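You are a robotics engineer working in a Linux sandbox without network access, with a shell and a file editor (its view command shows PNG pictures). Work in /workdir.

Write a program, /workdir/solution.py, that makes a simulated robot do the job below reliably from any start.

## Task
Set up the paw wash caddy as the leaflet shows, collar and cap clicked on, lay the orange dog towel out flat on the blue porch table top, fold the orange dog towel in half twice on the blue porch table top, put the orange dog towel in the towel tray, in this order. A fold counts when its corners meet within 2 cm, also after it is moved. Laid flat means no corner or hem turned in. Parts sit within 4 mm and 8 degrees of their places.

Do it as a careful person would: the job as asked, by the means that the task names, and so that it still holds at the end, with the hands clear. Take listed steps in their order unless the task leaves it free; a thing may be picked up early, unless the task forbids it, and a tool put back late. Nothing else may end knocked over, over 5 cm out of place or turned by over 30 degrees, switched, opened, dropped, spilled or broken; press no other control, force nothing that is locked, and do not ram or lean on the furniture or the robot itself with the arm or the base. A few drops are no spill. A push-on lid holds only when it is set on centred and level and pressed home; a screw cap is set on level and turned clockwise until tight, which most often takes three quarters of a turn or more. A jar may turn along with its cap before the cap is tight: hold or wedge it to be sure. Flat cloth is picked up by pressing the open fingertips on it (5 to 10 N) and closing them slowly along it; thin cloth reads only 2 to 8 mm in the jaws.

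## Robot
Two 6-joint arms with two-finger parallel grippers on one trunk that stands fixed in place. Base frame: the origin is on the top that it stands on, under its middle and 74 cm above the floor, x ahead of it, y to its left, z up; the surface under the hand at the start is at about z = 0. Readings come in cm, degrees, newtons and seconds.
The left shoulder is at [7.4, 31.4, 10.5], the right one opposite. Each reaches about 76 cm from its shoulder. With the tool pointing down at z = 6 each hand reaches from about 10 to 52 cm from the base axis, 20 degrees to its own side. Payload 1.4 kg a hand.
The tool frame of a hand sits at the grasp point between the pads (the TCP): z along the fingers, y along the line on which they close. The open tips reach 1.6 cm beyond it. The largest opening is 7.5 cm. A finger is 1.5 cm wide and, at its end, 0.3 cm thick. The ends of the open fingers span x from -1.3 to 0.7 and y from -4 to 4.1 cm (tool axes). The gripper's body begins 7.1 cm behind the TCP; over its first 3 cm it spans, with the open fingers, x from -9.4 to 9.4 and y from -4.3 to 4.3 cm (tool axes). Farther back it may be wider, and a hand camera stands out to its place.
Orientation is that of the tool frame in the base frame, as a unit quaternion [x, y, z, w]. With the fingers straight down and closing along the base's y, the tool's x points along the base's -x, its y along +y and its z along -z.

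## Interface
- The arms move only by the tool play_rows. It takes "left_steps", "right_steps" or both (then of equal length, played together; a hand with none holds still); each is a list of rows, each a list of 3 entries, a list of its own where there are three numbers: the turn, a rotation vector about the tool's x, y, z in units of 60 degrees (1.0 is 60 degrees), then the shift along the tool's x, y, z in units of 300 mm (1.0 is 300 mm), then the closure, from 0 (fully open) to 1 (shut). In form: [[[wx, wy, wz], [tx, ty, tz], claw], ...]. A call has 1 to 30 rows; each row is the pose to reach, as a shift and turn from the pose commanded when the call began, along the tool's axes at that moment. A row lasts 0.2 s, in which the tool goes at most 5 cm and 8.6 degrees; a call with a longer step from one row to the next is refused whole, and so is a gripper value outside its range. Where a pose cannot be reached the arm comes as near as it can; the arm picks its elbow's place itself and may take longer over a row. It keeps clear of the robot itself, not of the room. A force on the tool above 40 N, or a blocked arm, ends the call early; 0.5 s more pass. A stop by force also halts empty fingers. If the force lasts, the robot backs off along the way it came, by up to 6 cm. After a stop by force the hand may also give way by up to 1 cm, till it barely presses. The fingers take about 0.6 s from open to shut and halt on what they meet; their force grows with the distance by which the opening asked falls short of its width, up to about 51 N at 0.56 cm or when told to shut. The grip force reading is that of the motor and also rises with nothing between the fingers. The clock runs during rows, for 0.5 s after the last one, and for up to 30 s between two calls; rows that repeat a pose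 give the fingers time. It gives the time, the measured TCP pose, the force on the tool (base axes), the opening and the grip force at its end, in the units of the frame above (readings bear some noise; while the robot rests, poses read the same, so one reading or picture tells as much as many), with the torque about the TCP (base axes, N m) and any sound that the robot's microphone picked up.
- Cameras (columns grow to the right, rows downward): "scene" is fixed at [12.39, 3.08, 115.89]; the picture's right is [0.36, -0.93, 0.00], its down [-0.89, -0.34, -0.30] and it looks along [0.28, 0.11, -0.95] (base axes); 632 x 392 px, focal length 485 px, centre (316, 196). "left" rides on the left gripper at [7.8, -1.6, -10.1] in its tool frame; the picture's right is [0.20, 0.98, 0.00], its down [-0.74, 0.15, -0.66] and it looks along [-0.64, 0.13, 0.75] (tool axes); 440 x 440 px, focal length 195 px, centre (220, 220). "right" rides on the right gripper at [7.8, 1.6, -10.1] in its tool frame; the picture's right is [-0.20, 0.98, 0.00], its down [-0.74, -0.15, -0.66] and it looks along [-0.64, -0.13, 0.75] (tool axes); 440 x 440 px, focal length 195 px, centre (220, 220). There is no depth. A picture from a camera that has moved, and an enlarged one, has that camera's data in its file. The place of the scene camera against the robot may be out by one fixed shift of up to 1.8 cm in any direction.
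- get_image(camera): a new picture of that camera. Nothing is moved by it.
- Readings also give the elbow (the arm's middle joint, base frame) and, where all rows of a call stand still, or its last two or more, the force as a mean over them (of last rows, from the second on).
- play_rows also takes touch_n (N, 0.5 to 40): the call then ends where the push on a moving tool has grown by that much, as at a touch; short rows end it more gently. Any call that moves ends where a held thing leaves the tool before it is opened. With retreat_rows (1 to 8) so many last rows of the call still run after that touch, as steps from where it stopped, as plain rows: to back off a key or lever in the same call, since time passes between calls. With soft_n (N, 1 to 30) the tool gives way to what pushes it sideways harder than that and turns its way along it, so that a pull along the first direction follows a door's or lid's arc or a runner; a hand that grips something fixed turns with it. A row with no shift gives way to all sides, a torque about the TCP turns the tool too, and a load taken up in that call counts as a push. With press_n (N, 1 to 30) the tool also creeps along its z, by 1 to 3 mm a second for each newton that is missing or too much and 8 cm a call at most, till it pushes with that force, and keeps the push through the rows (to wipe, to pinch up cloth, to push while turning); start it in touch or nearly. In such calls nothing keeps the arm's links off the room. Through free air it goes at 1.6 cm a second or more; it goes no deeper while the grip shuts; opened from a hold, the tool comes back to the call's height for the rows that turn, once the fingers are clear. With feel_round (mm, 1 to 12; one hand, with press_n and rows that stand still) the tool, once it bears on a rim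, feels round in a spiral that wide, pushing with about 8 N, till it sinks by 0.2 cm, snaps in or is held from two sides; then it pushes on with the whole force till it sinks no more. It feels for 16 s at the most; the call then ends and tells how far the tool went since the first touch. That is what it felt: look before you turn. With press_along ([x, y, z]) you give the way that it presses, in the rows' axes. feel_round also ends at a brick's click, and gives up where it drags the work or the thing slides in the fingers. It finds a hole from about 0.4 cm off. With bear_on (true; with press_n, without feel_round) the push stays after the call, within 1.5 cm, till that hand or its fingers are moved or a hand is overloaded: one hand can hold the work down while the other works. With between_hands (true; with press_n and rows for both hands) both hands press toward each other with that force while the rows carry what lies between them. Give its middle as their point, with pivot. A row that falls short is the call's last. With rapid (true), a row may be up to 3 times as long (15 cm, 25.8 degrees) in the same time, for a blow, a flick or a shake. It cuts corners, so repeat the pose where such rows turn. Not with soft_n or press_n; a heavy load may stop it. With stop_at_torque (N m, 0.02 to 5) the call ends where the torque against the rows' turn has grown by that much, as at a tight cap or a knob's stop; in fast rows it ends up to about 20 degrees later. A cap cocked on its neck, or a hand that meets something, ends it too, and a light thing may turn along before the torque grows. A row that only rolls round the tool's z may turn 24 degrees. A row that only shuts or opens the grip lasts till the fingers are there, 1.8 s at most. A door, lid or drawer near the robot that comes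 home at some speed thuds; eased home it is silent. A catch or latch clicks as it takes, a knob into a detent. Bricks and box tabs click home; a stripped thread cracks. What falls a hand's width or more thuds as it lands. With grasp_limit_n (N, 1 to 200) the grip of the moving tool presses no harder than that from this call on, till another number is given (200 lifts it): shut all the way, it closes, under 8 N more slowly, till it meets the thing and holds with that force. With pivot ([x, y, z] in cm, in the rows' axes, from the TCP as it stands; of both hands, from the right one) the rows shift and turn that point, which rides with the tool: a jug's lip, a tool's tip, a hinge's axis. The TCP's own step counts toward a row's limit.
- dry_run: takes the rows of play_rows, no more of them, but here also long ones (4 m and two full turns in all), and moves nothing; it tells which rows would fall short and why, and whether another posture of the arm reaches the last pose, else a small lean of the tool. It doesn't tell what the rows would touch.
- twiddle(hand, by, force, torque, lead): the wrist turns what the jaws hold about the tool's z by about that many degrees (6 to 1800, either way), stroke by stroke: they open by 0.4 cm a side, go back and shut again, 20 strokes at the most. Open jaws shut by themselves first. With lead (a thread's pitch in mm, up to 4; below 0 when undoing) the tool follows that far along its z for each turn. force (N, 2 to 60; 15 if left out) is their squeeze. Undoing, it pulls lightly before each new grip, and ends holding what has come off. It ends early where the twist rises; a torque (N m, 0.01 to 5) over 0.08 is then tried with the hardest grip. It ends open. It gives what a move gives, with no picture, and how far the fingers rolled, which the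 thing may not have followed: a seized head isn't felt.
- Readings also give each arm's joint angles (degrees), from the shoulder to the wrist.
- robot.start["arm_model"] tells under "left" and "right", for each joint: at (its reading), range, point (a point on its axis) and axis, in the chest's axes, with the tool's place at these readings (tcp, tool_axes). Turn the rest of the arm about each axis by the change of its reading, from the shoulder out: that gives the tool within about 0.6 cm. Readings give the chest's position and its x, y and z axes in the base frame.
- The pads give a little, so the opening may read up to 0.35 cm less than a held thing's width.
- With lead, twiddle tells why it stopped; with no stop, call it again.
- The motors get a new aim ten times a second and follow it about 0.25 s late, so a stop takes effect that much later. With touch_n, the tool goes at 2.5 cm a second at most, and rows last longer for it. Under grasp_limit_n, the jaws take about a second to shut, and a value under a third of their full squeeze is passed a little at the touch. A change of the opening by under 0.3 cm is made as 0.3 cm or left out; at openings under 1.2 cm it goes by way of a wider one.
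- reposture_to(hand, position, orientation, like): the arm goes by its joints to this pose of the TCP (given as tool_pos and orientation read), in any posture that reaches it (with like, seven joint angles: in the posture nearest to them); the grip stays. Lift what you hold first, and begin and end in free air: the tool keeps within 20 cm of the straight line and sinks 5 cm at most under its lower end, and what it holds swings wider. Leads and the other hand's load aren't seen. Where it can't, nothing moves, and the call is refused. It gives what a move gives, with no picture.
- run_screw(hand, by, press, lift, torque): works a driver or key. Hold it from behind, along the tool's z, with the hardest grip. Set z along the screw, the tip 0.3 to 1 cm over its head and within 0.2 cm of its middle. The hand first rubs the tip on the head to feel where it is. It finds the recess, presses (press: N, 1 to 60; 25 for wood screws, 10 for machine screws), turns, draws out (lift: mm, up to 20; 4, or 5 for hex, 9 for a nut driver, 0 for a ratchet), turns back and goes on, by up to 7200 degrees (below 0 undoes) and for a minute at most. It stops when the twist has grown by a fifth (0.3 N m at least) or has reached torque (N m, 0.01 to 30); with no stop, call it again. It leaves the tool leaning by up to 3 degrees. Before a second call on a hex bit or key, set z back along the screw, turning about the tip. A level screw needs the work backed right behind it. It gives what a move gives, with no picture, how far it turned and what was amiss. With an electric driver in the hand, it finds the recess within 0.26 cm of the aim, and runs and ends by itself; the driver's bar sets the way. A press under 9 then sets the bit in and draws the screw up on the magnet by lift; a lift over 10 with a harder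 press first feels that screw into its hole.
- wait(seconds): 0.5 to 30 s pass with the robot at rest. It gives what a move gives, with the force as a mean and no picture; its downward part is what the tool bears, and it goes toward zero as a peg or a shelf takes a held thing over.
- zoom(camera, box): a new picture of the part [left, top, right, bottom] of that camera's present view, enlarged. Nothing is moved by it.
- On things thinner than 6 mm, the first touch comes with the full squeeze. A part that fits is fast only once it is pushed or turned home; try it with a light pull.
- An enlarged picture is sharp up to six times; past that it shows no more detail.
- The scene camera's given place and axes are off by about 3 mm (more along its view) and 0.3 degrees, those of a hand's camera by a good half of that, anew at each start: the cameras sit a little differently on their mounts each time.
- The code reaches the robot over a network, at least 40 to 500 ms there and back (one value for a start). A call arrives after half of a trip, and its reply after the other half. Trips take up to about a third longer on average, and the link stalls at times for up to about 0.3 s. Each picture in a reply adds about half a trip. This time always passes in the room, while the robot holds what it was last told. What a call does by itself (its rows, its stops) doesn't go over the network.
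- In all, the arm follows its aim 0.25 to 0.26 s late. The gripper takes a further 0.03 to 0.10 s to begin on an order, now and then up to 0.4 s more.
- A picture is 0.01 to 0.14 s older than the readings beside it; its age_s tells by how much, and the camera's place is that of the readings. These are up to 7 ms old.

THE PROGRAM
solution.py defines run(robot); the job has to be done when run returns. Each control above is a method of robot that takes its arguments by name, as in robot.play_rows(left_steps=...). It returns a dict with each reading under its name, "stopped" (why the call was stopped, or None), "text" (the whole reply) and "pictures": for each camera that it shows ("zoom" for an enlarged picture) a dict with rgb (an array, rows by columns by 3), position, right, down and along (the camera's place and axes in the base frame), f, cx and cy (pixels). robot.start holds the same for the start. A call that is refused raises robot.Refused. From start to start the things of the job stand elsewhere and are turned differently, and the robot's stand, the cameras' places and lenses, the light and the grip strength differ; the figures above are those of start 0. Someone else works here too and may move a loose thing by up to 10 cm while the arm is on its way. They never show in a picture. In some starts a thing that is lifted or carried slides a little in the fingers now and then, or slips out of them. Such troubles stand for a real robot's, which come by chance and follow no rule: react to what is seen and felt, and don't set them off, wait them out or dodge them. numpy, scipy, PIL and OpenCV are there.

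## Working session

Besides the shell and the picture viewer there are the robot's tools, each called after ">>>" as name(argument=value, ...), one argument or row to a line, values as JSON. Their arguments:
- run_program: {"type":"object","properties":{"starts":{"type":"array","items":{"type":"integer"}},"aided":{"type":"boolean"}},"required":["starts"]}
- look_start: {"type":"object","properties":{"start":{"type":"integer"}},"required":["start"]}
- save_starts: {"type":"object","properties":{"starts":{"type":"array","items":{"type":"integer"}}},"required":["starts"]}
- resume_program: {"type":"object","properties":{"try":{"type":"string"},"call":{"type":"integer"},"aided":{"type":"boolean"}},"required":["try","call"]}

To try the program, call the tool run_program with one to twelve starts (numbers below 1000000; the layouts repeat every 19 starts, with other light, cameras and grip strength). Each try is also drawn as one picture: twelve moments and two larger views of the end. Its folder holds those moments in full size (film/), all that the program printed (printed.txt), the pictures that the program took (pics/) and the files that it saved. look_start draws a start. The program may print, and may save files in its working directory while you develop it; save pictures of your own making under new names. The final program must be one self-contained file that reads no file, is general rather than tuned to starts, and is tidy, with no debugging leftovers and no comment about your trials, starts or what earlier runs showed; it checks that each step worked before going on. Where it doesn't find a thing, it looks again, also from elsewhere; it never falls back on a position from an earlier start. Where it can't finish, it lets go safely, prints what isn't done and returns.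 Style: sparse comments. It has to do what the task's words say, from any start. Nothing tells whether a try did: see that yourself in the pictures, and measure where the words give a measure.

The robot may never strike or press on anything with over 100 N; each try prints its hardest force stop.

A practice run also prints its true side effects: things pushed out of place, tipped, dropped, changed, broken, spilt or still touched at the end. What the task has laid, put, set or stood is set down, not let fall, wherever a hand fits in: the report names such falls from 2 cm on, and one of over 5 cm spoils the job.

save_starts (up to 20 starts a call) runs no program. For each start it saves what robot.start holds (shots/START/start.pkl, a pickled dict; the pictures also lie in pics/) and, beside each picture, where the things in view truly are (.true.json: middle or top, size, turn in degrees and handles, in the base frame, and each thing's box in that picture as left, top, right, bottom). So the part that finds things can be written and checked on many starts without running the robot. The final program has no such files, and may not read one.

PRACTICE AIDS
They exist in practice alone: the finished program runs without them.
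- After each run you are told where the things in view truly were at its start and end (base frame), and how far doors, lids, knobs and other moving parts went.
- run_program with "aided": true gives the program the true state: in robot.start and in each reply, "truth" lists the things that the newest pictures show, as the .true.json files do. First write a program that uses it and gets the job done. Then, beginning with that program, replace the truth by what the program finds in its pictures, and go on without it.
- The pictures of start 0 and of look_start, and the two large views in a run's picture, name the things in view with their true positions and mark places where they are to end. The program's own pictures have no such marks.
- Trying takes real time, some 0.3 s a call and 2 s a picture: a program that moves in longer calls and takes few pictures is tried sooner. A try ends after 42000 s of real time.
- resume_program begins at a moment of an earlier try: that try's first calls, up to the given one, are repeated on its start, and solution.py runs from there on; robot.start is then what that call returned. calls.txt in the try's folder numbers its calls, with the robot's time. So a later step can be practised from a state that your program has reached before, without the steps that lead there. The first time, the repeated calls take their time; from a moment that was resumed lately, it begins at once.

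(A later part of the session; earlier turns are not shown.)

```bash
cd /workdir && cat src/p_cloth.py
```

```text
SPAN = 4.0
TOWEL_AREA = grid((20, 56), (-26, 22), 6, 2.0)


def middle_of(grasp, z, opening):
    """The middle between the fingertips. grasp: (point, turn, way); one tip is over that point, the other lies that way."""
    p, R, way = grasp
    jaw = R[:, 1] * np.sign(R[:, 1] @ way) * opening
    return vec(p[0], p[1], max(z, -jaw[2])) + jaw / 2


class Draper(Fitter):
    """Moves that handle cloth."""
    dice = np.random.default_rng(0)

    def tip(self, arm):
        T = arm.pose()
        return T[:3, 3] - tip_pose(np.zeros(3), T[:3, :3])[:3, 3]

    def stances(self, arm, p, across, tilt, slack=20):
        """Turns of the hand for a pinch at p whose jaws close along `across`, best first: (rating, R)."""
        out = []
        for off in range(-slack, slack + 1, 10):
            for yaw in heading(across) + off + vec(90, -90):
                for pitch in (0, 8, -8, 16, -16, 24, 32, 38) if abs(wrap(yaw - arm.bearing(p))) < 115 else ():
                    R = about(np.cross(UP, toward(heading(across) + off)), tilt) @ hand_pose(p, yaw, pitch)[:3, :3]
                    q = arm.ik(tip_pose(p * [1, 1, 0], R), margin=8)
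                    high = None if q is None else arm.ik(tip_pose(vec(p[0], p[1], 4), R), q, margin=4)
                    if high is not None:
                        room = self.clear(arm, [q], 4.0, ['towel'])
                        out.append((min(room, 1.5) - 3 * max(0, 0.5 - room) - 0.02 * abs(off) - 0.008 * abs(pitch)
                                    - 0.002 * abs(q[5]), R))
        return sorted(out, key=lambda o: -o[0])

    @staticmethod
    def finger_pose(grasp, z, opening):
        return tip_pose(middle_of(grasp, z, opening), grasp[1])

    def hover(self, grasps, span):
        for arm, (p, R, way) in grasps.items():
            self.travel(arm, arm.ik(self.leaning(arm, vec(p[0], p[1], 9) + way * span / 2, R)), 1 - span / OPEN)

    def poise(self, grasps, span, z):
        self.lead_through({arm: [middle_of(grasp, z, span)] for arm, grasp in grasps.items()},
                          {arm: grasp[1] for arm, grasp in grasps.items()}, 2.0)

    def pin(self, grasps, span, force, top):
        """Presses one fingertip of each hand on the cloth. Gives the points pressed."""
        self.glide({arm: [self.finger_pose(grasp, top - 0.1, span)] for arm, grasp in grasps.items()}, 0.7)
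        push = {arm: arm.strain(arm.q, self.tip(arm), -force * UP) for arm in grasps}
        self.play({arm: [arm.aim + t * push[arm] for t in (0.3, 0.6, 1)] for arm in grasps})
        if max(self.tip(arm)[2] for arm in grasps) > 2.1:
            self.play({arm: [arm.q + t * (arm.aim - arm.q) for t in (0.6, 0.3, 0)] for arm in grasps})
            raise Failed('something hard lies under the cloth')
        return {arm: self.tip(arm) - R[:, 1] * np.sign(R[:, 1] @ way) * span / 2 for arm, (_, R, way) in grasps.items()}

    def sweep(self, grasps, strokes, top):
        """Sweeps the free fingertips up to the pressing ones. strokes: rows of opening and of tilt added to the hand's."""
        rows, done = {}, 1
        for arm, (p, R, way) in grasps.items():
            for share in (1, 0.85, 0.7, 0.5, 0):
                q = [arm.ik(self.finger_pose((p, about(square_to(way), share * tilt) @ R, way), top, max(width, 0.5)), arm.q, -3)
                     for width, tilt in strokes[arm]]
                if all(x is not None for x in q):
                    break
            else:
                raise Failed(f'the {arm.side} hand cannot reach the towel')
            dbg('share', share)  #DBG
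            rows[arm] = [arm.aim + x - q[0] for x in q + 2 * q[-1:]]
        for lead_in in (0, 3, 3):
            todo = {arm: [*np.linspace(arm.aim, rows[arm][done], lead_in + 2)[1:-1], *rows[arm][done:]] for arm in grasps}
            widths = {arm: np.r_[[strokes[arm][done, 0]] * lead_in, strokes[arm][done:, 0]] for arm in grasps}
            if 'left the tool' not in (self.play(todo, {arm: 1 - widths[arm] / OPEN for arm in grasps})['stopped'] or ''):
                break
            done = max(1, min(np.sum(strokes[arm][:, 0] > arm.opening) for arm in grasps))
        dbg('shut', *[np.r_[self.tip(a) - grasps[a][0], a.opening, _STATE['reply'][a.side + '_gripper_force']] for a in grasps])  #DBG
        self.play({arm: [arm.q + t * (arm.aim - arm.q) for t in (0.5, 0, 0)] for arm in grasps}, {arm: 1 for arm in grasps})
        dbg('grip', *[a.opening for a in grasps])  #DBG

    def pinch(self, grasps):
        """Picks up a pleat of flat cloth; a hand that misses tries again a little farther in."""
        todo = grasps
        for force, dip in ((8, 8), (13, 4), (13, 12)):
            self.poise(todo, SPAN, 2.5)
            pressed = self.pin(todo, SPAN, force, 0.3)
            dbg('pressed', *[np.r_[pressed[a] - todo[a][0], a.force[2]] for a in todo])  #DBG
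            self.sweep(todo, {arm: np.linspace((SPAN, 0), (0, dip), 9) for arm in todo}, 0.3)
            todo = {arm: (p - 0.7 * way, R, way) for arm, (p, R, way) in todo.items() if arm.opening < 0.22}
            if not todo:
                return
            self.let_go({arm: grasp[2] for arm, grasp in todo.items()}, SPAN, (2.5,))
        self.let_go({arm: grasp[2] for arm, grasp in grasps.items()})
        raise Failed('the fingers missed the towel')

    def snap(self, name, arms):  #DBG
        for arm in arms:  #DBG
            dbg_img(name + '_' + arm.side, self.look(arm, self.tip(arm), 4.5).rgb)  #DBG

    @staticmethod
    def has_cloth(arm):
        return arm.claw > 0.95 and arm.opening > 0.1

    def carry(self, routes, speed=2.5):
        """Moves the hands through their lists of poses, also on after a layer has slid out of a pinch."""
        first = next(iter(routes))
        holding = [arm for arm in routes if self.has_cloth(arm)]
        for attempt in range(3):
            P = np.array([T[:3, 3] for T in [first.pose()] + routes[first]])
            stopped = self.glide(routes, speed)['stopped']
            if not all(self.has_cloth(arm) for arm in holding):
                raise Failed('the towel slipped out of the fingers')
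            if not stopped:
                return
            if 'left the tool' not in stopped:
                break
            far = np.linalg.norm(P - first.pose()[:3, 3], axis=1)
            leg = np.argmin(far[:-1] + far[1:] - np.linalg.norm(np.diff(P, axis=0), axis=1))
            routes = {arm: poses[leg:] for arm, poses in routes.items()}
        raise Failed(f'a hand was stopped: {stopped}')

    def glide(self, routes, speed, openings=None):
        """Moves the hands together through their lists of poses. openings: of the jaws, row by row."""
        for arm in routes:
            if not arm.synced:
                self.sync(arm)
        paths, last = {arm: [] for arm in routes}, {arm: arm.q for arm in routes}
        for goals in zip(*routes.values()):
            legs = {arm: (arm.pose(last[arm]), T) for arm, T in zip(routes, goals)}
            n = int(max(max(far / speed, angle / 5) for far, angle in (gap(*leg) for leg in legs.values()))) + 1
            for arm, leg in legs.items():
                for t in np.arange(1, n + 1) / n:
                    last[arm] = self.line(arm, [blend(*leg, t)], 99, last[arm])[-1]
                    paths[arm].append(last[arm])
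        aims = {arm: [arm.aim] + self.lead(arm, path) for arm, path in paths.items()}
        rows = {arm: [] for arm in routes}
        for k in range(1, len(aims[arm])):
            n = int(max(max(far / 4.8, angle / 8) for far, angle in
                        (gap(arm.chain(q[k - 1])[0], arm.chain(q[k])[0]) for arm, q in aims.items()))) + 1
            for arm, q in aims.items():
                rows[arm] += [q[k - 1] + (q[k] - q[k - 1]) * t / n for t in range(1, n + 1)]
        if openings is None:
            return self.play(rows)
        return self.play({arm: r + r[-1:] * (len(openings) - len(r)) for arm, r in rows.items()},
                         {arm: 1 - openings / OPEN for arm in rows})

    def lead_through(self, routes, turns, speed=2.5):
        """routes: {arm: points for the tips}; turns: {arm: how the hand is turned, if it can be}."""
        self.carry({arm: [self.leaning(arm, p, turns[arm]) for p in points] for arm, points in routes.items()}, speed)

    def let_go(self, ways, span=SPAN, heights=(3, 9)):
        """Opens each hand by moving only the finger that lies its way from the other, and lifts it."""
        aside = {arm: [self.leaning(arm, self.tip(arm) + way * span / 2, arm.pose()[:3, :3])] for arm, way in ways.items()}
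        self.glide(aside, span / 7.9, span * vec(0, 0.3, 0.55, 0.8, 1))
        self.lead_through({arm: [self.tip(arm) + z * UP for z in heights] for arm in ways},
                          {arm: arm.pose()[:3, :3] for arm in ways}, 2.0)

    def withdraw(self, arm):
        """Opens a hand where it is and lifts it."""
        if not arm.synced:
            self.sync(arm)
        if arm.opening < SPAN - 1:
            self.grip(arm, SPAN)
        if self.tip(arm)[2] < 7:
            self.follow(arm, [self.upward(arm, arm.q, arm.pose()[2, 3] + z) for z in (3, 6, 9)], 2.0)

    def free_hands(self):
        """Lays down what the hands still hold, well within the table, and lifts them."""
        holding = [arm for arm in self.arms if self.has_cloth(arm)]
        for arm in self.arms:
            if arm not in holding:
                self.withdraw(arm)
                if holding:
                    self.park([arm], TOWEL_AREA)
        if not holding:
            return
        x = self.home[0] + (22 if np.mean([self.tip(arm)[0] for arm in holding]) < self.home[0] + 15 else 7)
        paths = {}
        for arm in holding:
            if not arm.synced:
                self.sync(arm)
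            goal = vec(x, arm.out * np.clip(arm.out * self.tip(arm)[1], 13 if holding[1:] else 9, 14), 0)
            R = hand_pose(goal, arm.bearing(goal), 15)[:3, :3]
            paths[arm] = self.split(arm, [arm.ik(self.leaning(arm, goal + z * UP, R)) for z in (8, 1.5)], 2.0)
        self.play(paths)
        for arm in holding:
            self.withdraw(arm)

    def cloth_view(self, arm=None, at=None, pad=0.0):
        """Evidence in which whatever may hide the towel counts as unknown."""
        e = self.evidence(arm, at, pad)
        for name in self.marks if arm is None else ():
            top = self.outline(name)
            cv2.fillConvexPoly(e.free, cv2.convexHull(e.view.project(np.vstack([top, top * [1, 1, 0]])).astype(np.int32)), 0)
        e.free = np.maximum(e.free, cv2.dilate(e.maps['red'] * e.maps['lit'], np.ones((3, 3))) > 0.9)
        e.free[[0, -1]], e.free[:, [0, -1]] = 0, 0
        for name in self.filled:
            e.explain(PARTS[name], self.places[name])
        return e

    def see_towel(self, layers=1, area=TOWEL_AREA):
        """The towel's outline, from the scene camera and, where that can't see it, from the hands."""
        self.free_hands()
        self.park(self.arms, area)
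        e = self.cloth_view(None, area, 3)
        sheet = Sheet((10, 66), (-56, 56)).add(e, layers)
        if not sheet.sure.all() or sheet.area < 100:
            sheet.add(self.cloth_view(), layers)
        for arm in self.arms:
            for looks in range(3):
                doubt = sheet.rim[~sheet.plain & (arm.out * sheet.rim[:, 1] > 0)]
                if looks == 2 or len(doubt) <= 10 and sheet.area >= 100:
                    break
                self.look_down_on(arm, doubt.mean(0) if sheet.area >= 100 else vec(34, (22 - 16 * looks) * arm.out, 0))
                sheet.add(self.cloth_view(arm), layers)
            if looks:
                self.park([arm], area)
        dbg_sheet(self, sheet, e)  #DBG
        if sheet.area < 100:
            raise Failed('the towel was not found')
        return sheet
```

```bash
cd /workdir && cat src/q_spread.py src/s_run.py
```

```text
ALONG, ACROSS = vec(1, 0, 0), vec(0, 1, 0)
HANG = 30.0
THICK = 0.58
TILT = -1.5


class Spreader(Draper):
    """Lays the towel out flat: again and again it is lifted by two corners, pulled taut and laid down."""

    def choose_place(self):
        """The middle of the flat towel's near hem: by the table's edge, between the caddy and the tray."""
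        self.park(self.arms, TOWEL_AREA)
        X = grid((8, 34), (-10, 24), 0.25).reshape(137, -1, 3)
        eye = self.overlook(self.left, X[::8, 40])
        e = self.evidence(eye)
        uv = e.view.project(X)
        t = sample(tints(e.view.rgb), uv) - self.tables[eye.side if eye else 'scene']
        votes = sample(e.free, uv) * np.sign(t[..., 1] - t[..., 0] + 0.2)
        self.edge = X[0, np.argmin(np.cumsum(votes.sum(0))), 0]
        between = (self.outline('caddy')[:, 1].min() + self.outline('tray')[:, 1].max()) / 2
        self.home = vec(np.clip(self.edge + 2.5, 20.5, 26), between, 0)
        dbg('edge', self.edge, self.home)  #DBG
        self.posts['towel'] = (37, 0, 32, 5.5)

    def lay_route(self, outward, margin, half):
        """Where the middle between the hands passes: first where the towel is pulled taut, then aslant down to the top."""
        if outward:
            start, end = (vec(x, self.home[1], 0) for x in (max(21.0, self.home[0] - 1), max(51.5, self.home[0] + 29)))
        else:
            start, end = self.home + 31 * ALONG, self.home + margin * ALONG + max(0.0, half + 4 - LONG / 2) * ACROSS
        steps = (0.33 * outward, HANG - outward), (0, 27.5), (0.16, 22.5), (0.53, 11), (0.83, 3), (1, 0.9)
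        return [start + t * (end - start) + z * UP for t, z in steps]

    def apart(self, poses):
        """The least distance between the two arms with the hands at these poses."""
        postures = {arm: arm.ik(T, margin=0) for arm, T in poses.items()}
        (a, r), (b, s) = (join(self.hand(arm, q, SPAN), arm.links(q)) for arm, q in postures.items())
        return (np.linalg.norm(a[:, None] - b, axis=2) - r[:, None] - s).min()

    def can_lay(self, arm, R, outward):
        """Tells if the hand, turned by R, gets along the route and keeps clear of things at its end."""
        route = [c + arm.out * 18.5 * ACROSS for c in self.lay_route(outward, 3, 18.5)]
        if any(abs(wrap(heading(-R[:, 0]) - arm.bearing(p))) > 100 for p in route):
            return False
        try:
            path = [arm.ik(self.leaning(arm, p, R)) for p in route[:2] + route[-2:]]
        except Failed:
            return False
        return self.clear(arm, path, 2.0, ['towel']) > 0.3

    def hanging(self, stops, turns):
        """Poses for both hands. stops: (middle, half the distance of the hands, how far their line is still to turn)."""
        return {arm: [self.leaning(arm, c + arm.out * h * toward(90 - a), about(UP, -a) @ turns[arm]) for c, h, a in stops]
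                for arm in self.arms}

    def lift_route(self, tips, outward):
        """The stops from these two points of the towel up to where it is pulled taut."""
        middle, line = tips.mean(0), tips[0] - tips[1]
        half, swing = np.hypot(*line[:2]) / 2, 90 - heading(line)
        top = self.lay_route(outward, 0, half)[0]
        away = max(0.0, 27 - tips[:, 0].min()) * ALONG
        lifted = middle + away + (HANG - 6) * UP
        return ([(c, half, swing) for c in (middle + 4 * UP, middle + 0.7 * away + 14 * UP, lifted)]
                + [(lifted + t * (top - lifted), half, (1 - t) * swing) for t in (0.33, 0.67, 1)])

    def plan_lift(self, sheet, ends, whim):
        """Pinches at these two corners from which the towel can be laid, or None."""
        ends = sorted(ends, key=lambda p: -p[1])
        far, v = np.linalg.norm(ends[0] - ends[1]), unit(ends[0] - ends[1])
        outward = (sheet.middle - ends[0]) @ square_to(v) > 4 and far < LONG + 2
        grasps, turns = {}, {}
        for arm, tip in zip(self.arms, ends):
            options = []
            for off in sorted((0, 20, -20, 45, -45, 70, -70), key=lambda a: abs(a) + 100 * whim * self.dice.normal()):
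                way = toward(heading(arm.out * v) + off)
                p = sheet.pinch_spot(tip, way, SPAN, self.edge + 2)
                for rating, R in [] if p is None else self.stances(arm, p + SPAN / 2 * way, way, TILT, 0)[:4]:
                    level = hand_pose(p, heading(-R[:, 0]) + 90 - heading(v), 0)[:3, :3]
                    if self.can_lay(arm, level, outward):
                        options.append((rating - 0.012 * abs(off) - 0.3 * np.linalg.norm(p + SPAN / 2 * way - tip), (p, R, way), level))
                        break
                if options and max(o[0] for o in options) > 0.2 - 2 * whim:
                    break
            if not options or max(o[0] for o in options) < -2.5:
                return None
            _, grasps[arm], turns[arm] = max(options, key=lambda o: o[0])
        stops = self.lift_route(np.array([p for p, _, _ in grasps.values()]), outward)
        try:
            poses = self.hanging(stops + [(self.lay_route(outward, 5, 0)[-1], stops[0][1] + 1, 0)], turns)
        except Failed:
            return None
        if min(self.apart(dict(zip(poses, pair))) for pair in zip(*poses.values())) < 4.5:
            return None
        return grasps, turns, outward

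    def hang_and_lay(self, grasps, turns, outward, margin):
        """Gives how thick the cloth was in each hand."""
        left, right = self.arms
        self.hover(grasps, SPAN)
        self.pinch(grasps)
        thickness = {arm: arm.opening for arm in self.arms}
        stops = self.lift_route(np.array([self.tip(left), self.tip(right)]), outward)
        top, half, swing = stops[-1][0], stops[0][1], stops[0][2]
        self.carry(self.hanging(stops, turns), 3.5)
        while half < 22:
            asked = half + 1.8
            self.carry(self.hanging([(top, asked, 0)], turns), 1.0)
            half = (self.tip(left) - self.tip(right))[1] / 2
            dbg('stretch', round(asked, 1), round(half, 1), left.force[1], right.force[1], left.opening, right.opening)  #DBG
            if half < asked - 0.8:
                break
        half = min(half - 0.5, 19) if outward else half - 0.5
        self.carry(self.hanging([(c, half, 0) for c in self.lay_route(outward, margin, half)[1:]], turns), 2.8)
        self.let_go({arm: about(UP, swing) @ grasps[arm][2] for arm in self.arms})
        return thickness

    def lies_ready(self, sheet):
        if not sheet.is_flat():
            return False
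        near = sheet.corners()[[0, 3]] - self.home - np.outer([1, -1], LONG / 2 * ACROSS)
        return -2 < near[:, 0].min() and near[:, 0].max() < 10 and np.ptp(near[:, 0]) < 4 and np.abs(near[:, 1]).max() < 2.8

    def fetch(self, sheet, whim):
        """Lifts the towel by one corner and draws it out where both hands reach it."""
        options = []
        spots = [tip + t * (sheet.middle - tip) for tip, _, _ in sheet.tips() for t in (0, 0.35)]
        for tip, arm, way in itertools.product(spots, self.arms, map(toward, range(0, 360, 45))):
            p = sheet.pinch_spot(tip, way, SPAN, self.edge + 2)
            for rating, R in [] if p is None else self.stances(arm, p + SPAN / 2 * way, way, TILT, 0)[:1]:
                if rating > -2.5:
                    options.append((rating + 0.05 * np.linalg.norm(p - sheet.middle) - 0.3 * np.linalg.norm(p - tip)
                                    + whim * self.dice.normal(), arm, (p, R, way)))
        if not options:
            raise Failed('the towel is out of reach')
        _, arm, grasp = max(options, key=lambda o: o[0])
        self.hover({arm: grasp}, SPAN)
        self.pinch({arm: grasp})
        top = self.home + 26 * ALONG - 4 * arm.out * ACROSS + HANG * UP
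        away = max(0.0, 27 - grasp[0][0]) * ALONG
        self.lead_through({arm: [grasp[0] + t * away + z * UP for t, z in ((0, 4), (0.7, 14), (1, HANG - 6))]}, {arm: grasp[1]}, 3.0)
        self.lead_through({arm: [top]}, {arm: hand_pose(top, arm.bearing(top), 0)[:3, :3]}, 3.0)
        self.free_hands()

    def next_lift(self, sheet, shunned, whim):
        """Lifts the towel by the best two corners in reach. shunned: spots that did no good, each with its weight."""
        def blame(p):
            return sum(weight for spot, weight in shunned if np.linalg.norm(spot - p) < 6.5)

        again = np.interp(sheet.area / LONG / SHORT, [0.65, 0.8], [3, 0.5])
        pairs = [(rating + whim * self.dice.normal() - blame(p) - blame(q) - again * (blame(p) * blame(q) > 0),
                  sorted((p, q), key=lambda c: -c[1])) for rating, p, q in sheet.pairs()]
        for rating, ends in sorted(pairs, key=lambda o: -o[0])[:10]:
            plan = self.plan_lift(sheet, ends, min(0.5, max(map(blame, ends))))
            dbg('pair', round(rating, 1), *ends, np.linalg.norm(ends[0] - ends[1]), plan and ('outward' if plan[2] else 'toward'))  #DBG
            if plan:
                owed = [blame(p) for p in ends]
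                shunned += [(p, 0.3) for p in ends]
                thickness = self.hang_and_lay(*plan, 3 if rating > 4 and sheet.area > LONG * SHORT / 2 else 5)
                shunned[:] = [(self.tip(arm) * [1, 1, 0] + arm.out * ACROSS, 0.7 * old + (0.6 if thickness[arm] > THICK else 0.15))
                              for arm, old in zip(self.arms, owed)]
                return
        shunned.clear()
        self.fetch(sheet, whim)

    def spread(self):
        shunned = []
        for attempt in range(50):
            try:
                sheet = self.see_towel()
                if self.lies_ready(sheet):
                    return sheet
                dbg_keep(self, 'spread')  #DBG
                self.next_lift(sheet, shunned, np.clip(0.08 * (attempt - 4), 0, 0.7))
            except Failed as why:
                print('Spreading the towel goes on after this:', why)
                dbg('FAILED', why)  #DBG
        raise Failed('the towel does not lie flat')
STEPS = ['setting up the caddy', 'laying the towel flat', 'the first fold', 'the second fold', 'putting the towel in the tray']


def give_up(worker):
    """Sets down whatever the hands still hold and lifts them clear."""
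    try:
        if worker.holds():
            worker.set_down()
        worker.hold(None, None)
        worker.free_hands()
    except Failed as why:
        print('The hands could not be cleared:', why)


def run(robot):
    worker = Folder(robot)
    try:
        worker.ready_left()
        worker.assemble()
        worker.done.append(STEPS[0])
        worker.ready_right()
        dbg_keep(worker, 'both')  #DBG
        worker.put_towel_away()
        print('Done:', ', '.join(worker.done))
    except Exception as why:
        print('Stopped:', why)
        import traceback; dbg('STOPPED', traceback.format_exc())  #DBG
        print('Not done:', ', '.join(step for step in STEPS if step not in worker.done))
        give_up(worker)
```

```bash
cd /workdir && cat src/m_job.py
```

```text
# The sine of the least angle from which a camera has the table in plain view.
STEEP = 0.6


class Worker(Body):
    """Looking and getting about among the things on the table."""

    def __init__(self, robot):
        super().__init__(robot)
        self.cameras = {name: View.of(pic) for name, pic in robot.start['pictures'].items()}
        self.survey = Survey(self, self.cameras['scene'].T)
        self.posts = {'unknown': PARTS_BLANKET, 'towel': (42, -10, 24, 7.5), 'mast': (0, 0, 6, 150)}
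        self.tables = {}
        self.load = {arm: NOTHING for arm in self.arms}
        self.filled = []
        self.marks = {'caddy': Caddy(self.filled), 'tray': Tray()}
        self.index = {}

    def place(self, name):
        return flat_pose(self.survey.places[self.index[name]])

    @property
    def caddy(self):
        return self.place('caddy')

    def look(self, arm=None, at=None, pad=0.0):
        """A picture of a hand's camera or the scene camera, enlarged on the points `at` if given."""
        name = 'scene' if arm is None else arm.side
        T = self.survey.scene() if arm is None else arm.camera()
        whole = self.cameras[name].at(T)
        if at is not None:
            at = np.atleast_2d(at)
            uv = whole.project(at)
            size = np.array(whole.rgb.shape[1::-1])
            rim = 3 + pad * whole.f / np.linalg.norm(at - whole.eye, axis=1).min()
            lo, hi = np.clip(uv.min(0) - rim, 0, size), np.clip(uv.max(0) + rim, 0, size)
            half = size * np.clip(((hi - lo) / size).max(), 1 / 6, 1) / 2
            if half[0] < 0.45 * size[0]:
                mid = np.clip((lo + hi) / 2, half, size - half)
                box = np.rint(np.r_[mid - half, mid + half]).astype(int).tolist()
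                return View.of(self.call('zoom', camera=name, box=box)['pictures']['zoom']).at(T)
        return View.of(self.call('get_image', camera=name)['pictures'][name]).at(T)

    def hand(self, arm, q=None, opening=None, loaded=True):
        centres, radii = hand_balls(arm, arm.opening if opening is None else opening)
        if loaded:
            centres, radii = join((centres, radii), self.load[arm])
        return apply(arm.pose(q), centres), radii

    def robot_balls(self):
        return join(*[part for arm in self.arms for part in (self.hand(arm), arm.links())])

    def blockers(self):
        return self.robot_balls()

    def evidence(self, arm=None, at=None, pad=0.0):
        name = 'scene' if arm is None else arm.side
        balls = join(*[b for a in self.arms for b in (self.hand(a, loaded=a is not arm), a.links())])
        if name not in self.tables:
            self.tables[name] = table_tone(self.look(arm), balls)
        return Evidence(self.look(arm, at, pad), self.tables[name], balls)

    def clear(self, arm, path, opening=None, ignore=()):
        """The least distance of the hand and its load from the things about and from its own shoulder."""
        centres, radii = join(hand_balls(arm, arm.opening if opening is None else opening), self.load[arm])
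        posts = np.vstack([post for name, post in self.posts.items() if name not in ignore]
                          + [(*arm.base[:2], 0, 15)])
        least = 20.0
        for q in path:
            posts[-1, 2] = np.interp(q[2], [124, 131], [6.5, 9])
            c = apply(arm.pose(q), centres)
            near = posts[np.hypot(*(posts[:, :2] - c[:, :2].mean(0)).T) < posts[:, 2] + 22]
            if len(near):
                out = np.hypot(c[:, None, 0] - near[:, 0], c[:, None, 1] - near[:, 1]) - near[:, 2]
                up = c[:, None, 2] - near[:, 3]
                d = np.hypot(np.maximum(out, 0), np.maximum(up, 0)) + np.minimum(np.maximum(out, up), 0)
                least = min(least, (d.min(1) - radii).min())
        return least

    def ground_room(self, arm, q):
        centres, radii = self.hand(arm, q, loaded=False)
        return (centres[:, 2] - radii).min()

    def upward(self, arm, q, height):
        """Joint angles over the same spot at this height, leaning out as far as that needs."""
        T = arm.pose(q)
        axis = np.cross(toward(arm.bearing(T[:3, 3])), UP)
        for lean in range(0, 70, 4):
            high = arm.ik(frame([T[0, 3], T[1, 3], max(height, T[2, 3])], turn(axis * np.radians(lean)) @ T[:3, :3]), q)
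            if high is not None:
                return high
        return q

    def leaning(self, arm, p, R):
        """The pose with the tips at p that leans out from the turn R no more than its reach needs."""
        axis = np.cross(toward(arm.bearing(p)), UP)
        for lean in range(0, 100, 2):
            T = tip_pose(p, about(axis, lean) @ R)
            if arm.ik(T, margin=6) is not None:
                return T
        raise Failed(f'the {arm.side} hand cannot reach {np.round(p)}')

    def travel(self, arm, goal, claw=None, speed=4.0, ignore=()):
        """Goes to these joint angles, over the things on the table."""
        if goal is None:
            raise Failed(f'a place is out of reach of the {arm.side} hand')
        if not arm.synced:
            self.sync(arm)
        need = min(2.0, self.clear(arm, [arm.q], None, ignore) - 0.2, self.clear(arm, [goal], None, ignore) - 0.2)
        floor = min(3.0, *[self.hand(arm, q)[0][:, 2].min() - 0.3 for q in (arm.q, goal)])
        best = (-99, None)
        for height in (None, 12, 15, 18, 21, 24, 28):
            stops = [goal] if height is None else [self.upward(arm, arm.q, height), self.upward(arm, goal, height), goal]
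            path = self.split(arm, stops, 2.5)
            low = min(self.hand(arm, q)[0][:, 2].min() for q in path)
            room = min(self.clear(arm, path, None, ignore), need + low - floor)
            best = max(best, (room, stops), key=lambda b: b[0])
            if room >= need:
                break
        dbg('travel', arm.side, arm.pose(goal)[:3, 3], 'height', height, 'room', round(best[0], 1), round(need, 1))  #DBG
        stops = best[1]
        stops[-1] = self.lead(arm, stops)[-1]
        rows = self.split(arm, stops, speed)
        reply = self.play({arm: rows}, None if claw is None else {arm: claw})
        if reply['stopped']:
            if 'left the tool' not in reply['stopped']:
                reached = np.argmin(np.abs(rows - arm.q).max(1))
                self.play({arm: self.split(arm, rows[:max(1, reached - 1)][::-1][:8], speed)})
            raise Failed(f"the {arm.side} hand was stopped on its way: {reply['stopped']}")

    def park(self, arms, region):
        """Folds the arms back to where they hide the least of these points from the scene camera."""
        view = self.cameras['scene'].at(self.survey.scene())
        for arm in arms:
            options = []
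            for swing in (0, 25, 50, 75, 100):
                for radius in (17, 24):
                    q = arm.ik(hand_pose(arm.base + radius * toward(arm.out * swing) + 22 * UP, arm.out * swing, 32))
                    if q is not None:
                        hides = hidden(view, region, join(self.hand(arm, q), arm.links(q))).mean()
                        options.append((hides + 1e-4 * np.abs(q - arm.q).max(), q))
            self.travel(arm, min(options, key=lambda o: o[0])[1])

    def look_down_on(self, arm, p):
        way = toward(arm.bearing(p))
        over = arm.base + np.clip((p - arm.base) @ way - 3, 20, 46) * way + (21 if len(self.load[arm][1]) else 15) * UP
        self.travel(arm, arm.ik(self.leaning(arm, over, hand_pose(p, heading(way), 0)[:3, :3])))

    def in_plain_view(self, points):
        """Tells if the scene camera sees most of these points, and well from above."""
        view = self.cameras['scene'].at(self.survey.scene())
        return np.mean(view.inside(view.project(points)) & ~hidden(view, points, self.robot_balls())
                       & (unit(view.eye - points)[:, 2] > STEEP)) > 0.6

    def overlook(self, arm, points):
        """The camera for these points: None for the scene camera, or else this arm, moved over them."""
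        if self.in_plain_view(points):
            return None
        self.look_down_on(arm, points.mean(0))
        return arm

    def viewpoint(self, arm, spot, targets, yaw, pitch, roll=0, share=0.9):
        """Joint angles near the given hand pose from which the camera sees the targets past the fingers."""
        whole = self.cameras[arm.side]
        tries = sorted((abs(a) + 1.5 * abs(b), a, b) for a in range(-60, 61, 10) for b in range(-24, 41, 8))
        for _, a, b in tries:
            T = hand_pose(spot, yaw + a, pitch + b, roll)
            view = whole.at(T @ arm.lens())
            seen = view.inside(view.project(targets), 25) & ((targets - view.eye) @ view.T[:3, 2] > 3)
            if seen.mean() < share:
                continue
            q = arm.ik(T, margin=5)
            if q is not None and self.clear(arm, [q]) > 2.5 and (seen & ~hidden(view, targets, self.hand(arm, q))).mean() >= share:
                return q
        return None

    def outline(self, name):
        half = self.marks[name].half
        return apply(self.place(name), sides(half, 0.5, CADDY_TOP)[0][::3])

    def sight_mark(self, name, arm, reach=0.0, turns=(0,)):
        """Fits a landmark in a new picture and adds it to the survey. Tells if it showed."""
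        mark, C, here = self.marks[name], self.place(name), self.survey.places[self.index[name]]
        view = self.look(arm, self.outline(name), reach + 1)
        if reach:
            C = flat_pose(search_mark(view, mark, here, reach, here[2] + np.array(turns), mark.half[0] / 30)[0])
        C, H, matched = fit_mark(view, mark, C, self.blockers())
        D = inv(self.place(name)) @ C  #DBG
        dbg('sight', name, arm and arm.side, D[:3, 3], np.degrees(turn_of(D[:3, :3])), round(matched, 2))  #DBG
        dbg_part('mark', view, [(mark, C)])  #DBG
        if matched < 0.6:
            return False
        self.survey.add(self.index[name], arm, None if arm is None else arm.q, view, C, H)
        self.survey.solve()
        return True

    def find_mark(self, name, arm, around):
        """Finds a landmark with the scene camera, moving this arm aside if need be, or else with the arm's own."""
        for eye, swing in ((None, None), (None, 100), (arm, 0), (arm, -25), (arm, 25)):
            if swing is not None:
                self.travel(arm, arm.ik(hand_pose(arm.base + 24 * toward(arm.out * swing) + 22 * UP, arm.out * swing, 28)), 0)
            place, score = search_mark(self.look(eye), self.marks[name], around, 22 if eye else 30, np.arange(-180, 180, 5), 0.5)
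            dbg('find', name, place, round(score, 2))  #DBG
            self.index[name] = len(self.survey.places)
            self.survey.places.append(place)
            if score > 0.35 and self.sight_mark(name, eye, 1.5, (-3, 0, 3)):
                return
            self.survey.places.pop()
        raise Failed(f'the {name} was not found')

    def moved(self, name):
        """Tells if a landmark shows in a new place, and notes that place."""
        old, mark = self.index[name], self.marks[name]
        eye = self.overlook(self.left if name == 'caddy' else self.right, self.outline(name))
        here, view = self.survey.places[old], self.look(eye, self.outline(name), 12)
        matched = fit_mark(view, mark, self.place(name), self.blockers())[2]
        dbg('moved?', name, eye and eye.side, round(matched, 2))  #DBG
        if matched > 0.55:
            return False
        if name == 'caddy' and len(self.filled) > 3:
            mark = Caddy(HOLES)
        place, score = search_mark(view, mark, here, 12, here[2] + np.arange(-36, 37, 4), mark.half[0] / 20)
        dbg('moved?', name, place - here, round(score, 2))  #DBG
        if score < 0.4 or np.abs((place - here) / [1.0, 1.0, 5]).max() < 1:
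            return False
        self.index[name] = len(self.survey.places)
        self.survey.places.append(place)
        if self.sight_mark(name, eye, 0.5):
            return True
        self.index[name] = old
        self.survey.places.pop()
        return False

    def calibrate(self, arm, name, spots, share=0.9, least=4):
        """Looks at a landmark from many postures. spots: bearing, radius, height, pitch and roll of the hand."""
        sightings = self.survey.sightings
        for attempt in range(3):
            first = len(sightings)
            for bearing, radius, height, pitch, roll in spots:
                bearing += (0, 5, -5)[attempt]
                spot = arm.base + radius * toward(bearing) + height * UP
                targets = self.outline(name)
                yaw = bearing + 0.5 * wrap(heading(targets.mean(0) - spot + 12 * toward(bearing)) - bearing)
                q = self.viewpoint(arm, spot, targets, yaw, pitch, roll, share)
                if q is not None:
                    self.travel(arm, q)
                    known = sum(s[0] is arm for s in sightings)
                    self.sight_mark(name, arm, 7 if known < 2 else 3, np.arange(-8, 9, 2) if known < 3 else (0,))
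            self.park([arm], self.outline(name))
            last = len(sightings)
            if self.moved(name):
                del sightings[first:last]
                self.survey.solve(3)
            elif sum(s[0] is arm for s in sightings) >= least:
                self.survey.solve(3)
                return
        raise Failed(f'the {arm.side} hand camera did not see the {name} often enough')

    def ready_left(self):
        for arm in self.arms:
            arm.aim = self.upward(arm, arm.q, arm.read[2, 3] + 1.5)
            self.sync(arm)
        self.park(self.arms, PARTS_AREA)
        self.find_mark('caddy', self.left, (45, 28))
        self.calibrate(self.left, 'caddy', LEFT_SPOTS, least=6)

    def ready_right(self):
        self.park(self.arms, grid((22, 58), (-48, 20), 6, 2.0))
        self.find_mark('tray', self.right, (42, -30))
        self.fence_tray()
        self.calibrate(self.right, 'tray', RIGHT_SPOTS, 0.65)
        self.calibrate(self.right, 'caddy', FAR_SPOTS, 0.7)

    def fence_tray(self):
        rim = apply(self.place('tray'), sides(np.subtract(Tray.half, 0.6), 0.3, 0)[0])
        self.posts['tray'] = np.c_[rim[:, :2], [(0.9, CADDY_TOP)] * len(rim)]


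PARTS_BLANKET = [(45, 15, 26, 10.5), (45, 50, 26, 10.5)]
PARTS_AREA = grid((22, 58), (0, 62), 6, 2.0)
LEFT_SPOTS = [(0, 36, 18, 22, 0), (8, 40, 20, 28, 25), (-10, 43, 16, 22, -30), (-35, 36, 16, 12, 0),
              (-45, 25, 16, 8, -35), (0, 21, 17, 10, 30), (5, 28, 24, 35, -20), (45, 24, 16, 8, 0),
              (35, 34, 17, 15, 35), (20, 42, 17, 22, -15), (-20, 42, 20, 30, 10)]
RIGHT_SPOTS = [(0, 22, 19, 12, -20), (0, 32, 22, 22, 15), (5, 42, 22, 30, -10), (-20, 42, 18, 25, 30),
               (-35, 27, 17, 8, 0), (22, 46, 17, 28, -25), (35, 36, 16, 12, 0), (45, 25, 16, 8, 30),
               (20, 30, 27, 35, -30), (25, 38, 12, 10, 20)]
FAR_SPOTS = [(55, 48, 18, 30, 0), (45, 53, 16, 35, -25), (60, 38, 17, 15, 25)]
```

```bash
cd /workdir && cat src/g_towel.py && sed -n 1,75p src/f_find.py && cat lab/p1.py lab/fold.py
```

```text
LONG, SHORT, LAYER = 41.4, 27.3, 0.6


def square_to(v):
    """The level direction a quarter turn to the left of v."""
    return np.cross(UP, v)


class Sheet:
    """The towel's outline from above, pieced together from views."""
    CELL = 0.15

    def __init__(self, xs, ys):
        self.X = np.stack(np.meshgrid(np.arange(*xs, self.CELL), np.arange(*ys, self.CELL), 0.0), -1)[:, :, 0]
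        self.red = np.zeros(self.X.shape[:2], bool)
        self.steps, self.slope = np.zeros((2, *self.red.shape), np.float32)

    def add(self, e, layers=1):
        """Fills in the cells that this view is the first to show, or shows from more nearly above."""
        uv = np.array([e.view.project(self.X + z * UP) for z in (0.1, LAYER * layers - 0.1)])
        slope = unit(e.view.eye - self.X)[..., 2]
        new = (sample(e.free, uv).min(0) > 0.99) & ((self.X - e.view.eye) @ e.view.T[:3, 2] > 2) & (slope > 1.25 * self.slope)
        self.red[new] = (sample(e.maps['red'], uv).min(0) > 0.5)[new]
        shade = np.log(sample(np.float32(e.view.rgb), uv[1]) + 6).mean(2)
        self.steps[new] = ndimage.gaussian_gradient_magnitude(shade, 2)[new] / self.CELL
        self.slope[new] = slope[new]
        mask = cv2.morphologyEx(self.red.astype(np.uint8), cv2.MORPH_CLOSE, np.ones((5, 5)))
        mask &= cv2.dilate(cv2.erode(mask, np.ones((9, 9))), np.ones((19, 19)))
        contours = cv2.findContours(mask, cv2.RETR_EXTERNAL, cv2.CHAIN_APPROX_NONE)[0]
        rim = max(contours, key=cv2.contourArea, default=np.zeros((1, 1, 2), np.int32))
        mask = cv2.drawContours(0 * mask, [rim], -1, 1, -1)
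        self.area = mask.sum() * self.CELL ** 2
        self.middle = self.X[mask > 0].mean(0)
        self.depth = cv2.distanceTransform(mask, cv2.DIST_L2, 5) * self.CELL
        cells = rim[::-1, 0, 1], rim[::-1, 0, 0]
        self.rim = self.X[cells]
        self.sure, self.plain = (ndimage.binary_erosion(self.slope > least, iterations=3)[cells] for least in (0, STEEP))
        return self

    def at(self, cells, P):
        return sample(cells, (P - self.X[0, 0])[..., :2] / self.CELL)

    def depth_at(self, P):
        return self.at(self.depth, P)

    def roughness(self, tip):
        """How strongly the edges of other layers show near a corner."""
        P = tip + grid((-5, 5), (-5, 5), 0.25)
        return np.percentile(np.r_[0, self.at(self.steps, P)[self.depth_at(P) > 0.9]], 95)

    def along_rim(self, ahead):
        s = np.r_[0, np.cumsum(np.linalg.norm(self.rim - np.roll(self.rim, -1, 0), axis=1))]
        return np.stack([np.interp(s[:-1] + ahead, s[:-1], c, period=s[-1] + 1e-6) for c in self.rim.T], 1)

    def tips(self):
        """The outline's outward corners: (point, angle, whether its sides are in plain view)."""
        a, b = (unit(self.along_rim(s) - self.rim) for s in (3.0, -3.0))
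        angle = np.degrees(np.arctan2(np.cross(a, b)[:, 2], (a * b).sum(1))) % 360
        sharpest = angle == ndimage.minimum_filter1d(angle, 35, mode='wrap')
        plain = ndimage.minimum_filter1d(self.sure, 15, mode='wrap')
        found = []
        for k in np.flatnonzero(sharpest & (angle < 140)):
            if all(np.linalg.norm(self.rim[k] - p) > 2 for p, _, _ in found):
                found.append((self.rim[k], angle[k], plain[k]))
        return found

    def hem(self, start, way, near, far, slack):
        """Fits a straight piece of the outline near the line from `start` along `way`: a point and a direction."""
        P = self.rim[self.sure] - start
        s, off = P @ way, P @ square_to(way)
        tangent = unit(self.along_rim(0.6) - self.along_rim(-0.6))[self.sure]
        on = (s > near) & (s < far) & (np.abs(off) < slack) & (np.abs(tangent @ way) > 0.85)
        if on.sum() * self.CELL < 1.0:
            return None
        s, off = s[on], off[on]
        line = vec(np.median(off), 0)
        for spread in (0.5, 0.25, 0.15):
            w = 1 / (1 + ((off - line[0] - line[1] * s) / spread) ** 2)
            A = np.c_[np.ones(len(s)), s]
            line = np.linalg.solve(A.T @ (A * w[:, None]) + np.diag([0, 8.0]), A.T @ (w * off))
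        return start + line[0] * square_to(way), unit(way + line[1] * square_to(way))

    def corner(self, guess, a, b, slack=1.8, part=(0.6, 6.0)):
        """Where the two hems meet that run from about `guess` along a and b, or None."""
        for slack in (slack, 0.7):
            hems = [self.hem(guess, way, *part, slack) for way in (a, b)]
            if hems[0] is None or hems[1] is None:
                return None
            (p, a), (q, b) = hems
            guess = p + a * np.cross(q - p, b)[2] / np.cross(a, b)[2]
        return guess

    def box(self):
        """The least rectangle round the outline: its corners (near left, far left, far right, near right)."""
        P = cv2.boxPoints(cv2.minAreaRect(self.rim[:, :2].astype(np.float32)))
        P = np.c_[P, np.zeros(4)][np.argsort(-np.arctan2(*(P - P.mean(0)).T[::-1]))]
        ahead = [unit(P[(k + 1) % 4] - P[k])[0] for k in range(4)]
        return np.roll(P, -np.argmax(ahead), 0)

    def corners(self, part=(0.6, 6.0)):
        """The box's corners, each set where its own two hems meet, or None if one of them is missing."""
        P = self.box()
        C = [self.corner(P[k], unit(P[k - 1] - P[k]), unit(P[k - 3] - P[k]), 2.5, part) for k in range(4)]
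        return None if any(c is None for c in C) else np.array(C)

    def is_flat(self):
        """Tells if the outline is that of the whole towel, with no corner or hem turned in."""
        C = self.corners()
        if C is None:
            return False
        lengths = np.sort(np.linalg.norm(C - np.roll(C, 1, 0), axis=1)) - [SHORT, SHORT, LONG, LONG]
        blunt, bent = (9 if P is None else np.linalg.norm(self.rim - P[:, None], axis=2).min(1).max() for P in (C, self.corners((4, 11))))
        dent = np.sort(np.min([(self.rim - C[k]) @ square_to(unit(C[k - 1] - C[k])) for k in range(4)], 0))[-80]
        dbg('flat?', C[:, :2].round(1).tolist(), lengths, round(blunt, 2), round(bent, 2), round(dent, 2), round(self.area / LONG / SHORT, 3))  #DBG
        return ((lengths > [-1.6, -1.1, -2.6, -0.9]).all() and lengths.max() < 2 and blunt < 0.8 and bent < 1.45 and dent < 1.3
                and self.area > 0.96 * LONG * SHORT)

    def ledge(self):
        """How far within the outline the hems of upper layers lie."""
        return np.sort(np.r_[np.zeros(30), self.depth[self.steps > 0.35]])[-30]

    def is_folded(self, long, short):
        """Tells if the outline is a rectangle of about this size, its long sides from left to right."""
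        C = self.corners()
        if C is None:
            return False
        more = np.linalg.norm(C - np.roll(C, 1, 0), axis=1) - [long, short, long, short]
        dbg('folded?', C[:, :2].round(1).tolist(), more, round(self.area / long / short, 3), 'ledge', round(self.ledge(), 1))  #DBG
        return more.min() > -2.5 and (more < [2.2, 1.6, 2.2, 1.6]).all() and self.area > 0.88 * long * short

    def pairs(self):
        """Pairs of corners to lift the towel by, rated: far apart is good, the ends of a hem that lies on top are best."""
        tips = [(p, np.interp(angle, [20, 40, 70, 80, 102, 112, 135], [0.5, 0.75, 0.85, 1, 1, 0.7, 0.2]) * (1 if plain else 0.7)
                 * np.interp(self.roughness(p), [0.2, 0.6], [1, 0.8])) for p, angle, plain in self.tips()]
        edges = np.float32(ndimage.maximum_filter((self.depth > 0) & ((self.depth < 0.3) | (self.steps > 0.22)), 9))
        t = np.linspace(0.1, 0.9, 24)
        bends = np.array(list(itertools.product(*[(-3, -1.5, 0, 1.5, 3)] * 2, (-6, 0, 6)))) @ [1 - t, t, t * (1 - t)]
        heaped = np.interp(self.area / LONG / SHORT, [0.4, 0.55], [1, 0.4])
        out = []
        for (p, a), (q, b) in itertools.combinations(tips, 2):
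            far = np.linalg.norm(p - q)
            if far > 14:
                seam = self.at(edges, p + t[:, None] * (q - p) + bends[..., None] * square_to(unit(q - p))).mean(1).max()
                hem = np.interp(far, [20, 26, 30, 37, 42.5, 44.5], [0, 0.4, 0.45, 1, 1, 0]) * ramp(seam, 0.65, 0.95) * a * b
                out.append((heaped * far / 10 + (a + b) / 2 + 3 * hem, p, q))
        return out

    def pinch_spot(self, tip, way, span, edge):
        """The point nearest to a corner for one fingertip such that the other, `span` along `way`, is on cloth too."""
        P = tip + grid((-8, 8), (-8, 8), 0.25)
        P = P[(self.depth_at(P + span * way) > 0.9) & (self.depth_at(P) > 1.5) & (self.depth_at(P + span / 2 * way) > 1.3)
              & (P[:, 0] + min(0, span * way[0]) > edge)]
        return P[np.linalg.norm(P + span / 2 * way - tip, axis=1).argmin()] if len(P) else None
# Hue (degrees), its spread, least saturation and the range of brightness, all against the table top.
COLOURS = {'teal': (176, 16, 0.42, -2.4, 0.2), 'lime': (253, 14, 0.5, -2.0, 0.5), 'pink': (18, 14, 0.42, -1.9, 0.3),
           'amber': (300, 13, 0.42, -1.4, 0.4), 'wood': (312, 12, 0.38, -2.4, -0.3), 'wax': (293, 18, 0.18, -0.7, 0.7),
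           'towel': (331, 10, 0.6, -2.8, 0.2)}
TABLE_TINT = vec(-0.17, 0.14)


def tints(rgb, blur=0.7):
    L = np.log(blurred(rgb, blur) + 4)
    return np.dstack([L[..., 0] - L[..., 1], L[..., 2] - L[..., 1], L.mean(2)])


def table_tone(view, blockers):
    """The tints of the bare table top in this view."""
    X = np.array([(x, y, 0) for x in range(24, 58) for y in range(-22, 68)], float)
    uv = view.project(X)
    t = sample(tints(view.rgb), uv[view.inside(uv) & ~hidden(view, X, blockers)])
    t = t[(np.abs(t[:, :2] - TABLE_TINT).max(1) < 0.3) & (t[:, 2] > np.median(t[:, 2]) - 0.15)]
    if len(t) < 20:
        raise Failed('the table top is not in view')
    return np.median(t[t[:, 1] - t[:, 0] >= np.percentile(t[:, 1] - t[:, 0], 30)], 0)


def ramp(v, lo, hi):
    return np.clip((v - lo) / (hi - lo), 0, 1)


def colour_maps(rgb, table, names=None):
    """How well each pixel fits each colour, from 0 to 1."""
    t = tints(rgb) - np.float32(np.r_[table[:2] - TABLE_TINT, table[2]])
    a, b, light = t[..., 0], t[..., 1], t[..., 2]
    hue, strength = np.degrees(np.arctan2(b, a)), np.hypot(a, b)
    maps = {name: np.exp(-(wrap(hue - h) / (1.3 * spread)) ** 4) * ramp(strength, 0.6 * least, least)
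            * ramp(light, lo - 0.3, lo) * ramp(light, hi + 0.3, hi)
            for name, (h, spread, least, lo, hi) in COLOURS.items() if names is None or name in names}
    if 'wood' in maps:
        maps['wood'] *= 1 - 0.8 * cv2.dilate(cv2.erode(maps['towel'], np.ones((3, 3))), np.ones((5, 5)))
    pale = ramp(np.hypot(a - 0.03, b + 0.04), 0.24, 0.14) * ramp(b - a, 0.2, 0.08)
    maps['white'] = pale * ramp(light, -1.3, -0.9)
    maps['label'] = ramp(np.hypot(a - 0.1, b + 0.13), 0.35, 0.2) * ramp(light, -1.4, -1.0)
    if 'wax' in maps:
        maps['wax'] = np.maximum(maps['wax'], ramp(light, -0.1, 0.1) * ramp(b, 0.0, -0.05) * ramp(strength, 0.4, 0.3))
    maps['red'] = ramp(a, 0.18, 0.46) * ramp(b, 0.15, 0.0)
    maps['lit'] = ramp(light, -2.0, -1.6)
    maps['bristle'] = ramp(np.hypot(a - 0.05, b + 0.15), 0.35, 0.2) * ramp(light, -0.1, -0.4) * ramp(light, -2.2, -1.8)
    return {name: m.astype(np.float32) for name, m in maps.items()}


def silhouette(view, part, T, grow=0.0):
    """Convex outline of a part in the picture."""
    P = np.vstack([ring(r + grow, z + grow * np.sign(z - 1), 14)[0] for r, z in zip(part.r[:-1], part.z[:-1])])
    return cv2.convexHull(np.clip(view.project(apply(T, P)), -3000, 3000).astype(np.int32))


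class Evidence:
    """The colours of a view, and which of its pixels are free of the robot and of what is known."""

    def __init__(self, view, table, blockers):
        self.view, self.maps = view, colour_maps(view.rgb, table)
        self.free = np.ones(view.rgb.shape[:2], np.float32)
        depth = (blockers[0] - view.eye) @ view.T[:3, 2]
        for uv, far, r in zip(view.project(blockers[0]), depth, blockers[1]):
            if far > r + 0.5 and np.abs(uv).max() < 3000:
                cv2.circle(self.free, (int(uv[0]), int(uv[1])), int(view.f * r / far + 1), 0, -1)
        self.free[[0, -1]], self.free[:, [0, -1]] = 0, 0

    def explain(self, part, T):
        if (T[:3, 3] - self.view.eye) @ self.view.T[:3, 2] > 4:
            cv2.fillConvexPoly(self.free, silhouette(self.view, part, T, 0.25), 0)

    def rate(self, part, R, spots):
        """For the part, turned by R, at each of these spots: how well it fits, and how much of it shows."""
        view = self.view
        P, N, area, colours = part.skin
        W = spots[:, None] + P @ R.T
LIMIT, SEED = 4600, 2


def draw(rng):
    global SHIFT, SKEW, BACK, OVER, TRAY_TILT
    U = lambda a, b: round(float(rng.uniform(a, b)), 2)
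    P = dict(shl=U(0.6, 1.3), shr=U(0.3, 0.8), skl=U(-0.3, 0.5), skr=U(0.7, 1.3), f1=U(10, 14), d1=U(2.7, 3.0),
             d2=U(3.1, 3.6), in2=U(4.0, 5.2), back=U(24, 36), d4=U(5.2, 6.3), tt=U(5, 27), stow=True, close=int(rng.random() < 0.4))
    SHIFT, SKEW, BACK, OVER, TRAY_TILT = (P['shl'], P['shr']), (P['skl'], P['skr']), P['back'], (0.5, 0.9), P['tt']
    SCOOPS[1] = SCOOPS[1]._replace(depth=P['d1'], span=P['d1'] + 1.25, force=P['f1'])
    SCOOPS[2] = SCOOPS[2]._replace(depth=P['d2'], span=P['d2'] + 1.2, inset=P['in2'])
    SCOOPS[4] = SCOOPS[4]._replace(depth=P['d4'], span=P['d4'] + 1.15)
    return P
class TimeUp(BaseException):
    pass


def close_up(w, arm, p, name, side=None):
    try:
        if side is None:
            w.look_down_on(arm, p)
        else:
            for yaw in side + vec(0, -15, 15, -30):
                q = arm.ik(hand_pose(p - 9 * toward(yaw) + 7 * UP, yaw, 28))
                if q is not None:
                    break
            w.travel(arm, q, 0)
        v = w.look(arm, p + UP, 7)
        dbg_img('close_' + name, v.rgb)
        dbg_save('close_' + name, (v.rgb, v.T, v.f, v.c, np.array(truth('dog towel')['own_corners']), w.tables.get(arm.side)))
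    except Failed as why:
        dbg('no close-up', why)


def spread_of(pairs=None):
    c = np.array(truth('dog towel')['own_corners'])[:, :2]
    d = np.linalg.norm(c[:, None] - c, axis=2)
    return d.max() if pairs is None else np.sort(d, 1)[:, 1].max()


class Lab(Folder):
    def see_towel(self, layers=1, area=TOWEL_AREA):
        if layers == 1 and _time.time() - _STATE['t0'] > LIMIT:
            raise TimeUp
        return super().see_towel(layers, area)


def cycle(w, P):
    sheet = w.spread()
    dbg('PARAMS', P); dbg_state(w, 'flat'); dbg_keep(w, 'flat')
    aims = w.fold_across(sheet.corners())
    sheet = w.see_towel(2); dbg_state(w, 'half'); dbg_keep(w, 'half'); dbg('verdict', w.is_true(sheet, aims, 2, 0))
    dbg('AIMS', np.array(aims).round(2).tolist())
    if P.get('close', 1):
        for arm, p in zip(w.arms, aims):
            close_up(w, arm, p, 'half_' + arm.side)
        w.park(w.arms, TOWEL_AREA)
    if spread_of(2) > 3.3 or sheet.corners() is None:
        return
    aims = w.step(w.fold_along, sheet, 2)
    sheet = w.see_towel(4); dbg_state(w, 'quarter'); dbg_keep(w, 'quarter'); dbg('verdict', w.is_true(sheet, aims, 4, 0))
    dbg('AIMS', np.array(aims).round(2).tolist())
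    if P.get('close', 1):
        close_up(w, w.right, aims[0], 'quarter_top'); close_up(w, w.right, aims[0], 'quarter_side', 80)
    if spread_of() > 3.3 or sheet.corners() is None or not P['stow']:
        return
    w.step(w.stow, sheet, 4)
    dbg('verdict', w.is_stowed()); dbg_state(w, 'tray')
    close_up(w, w.right, dbg_corners().mean(0), 'tray_top')


def run(robot):
    w = Lab(robot)
    rng = np.random.default_rng(int(abs(np.sum(robot.start['pictures']['scene']['position'])) * 1000) + SEED)
    try:
        w.ready_left(); w.assemble(); w.ready_right(); dbg_keep(w, 'both'); w.choose_place()
        while True:
            P = draw(rng)
            try:
                cycle(w, P)
            except Failed as why:
                dbg('FAILED cycle', why)
    except TimeUp:
        dbg('time up')
    except Exception:
        import traceback; dbg('STOPPED', traceback.format_exc()); print('stopped')
    give_up(w)
```

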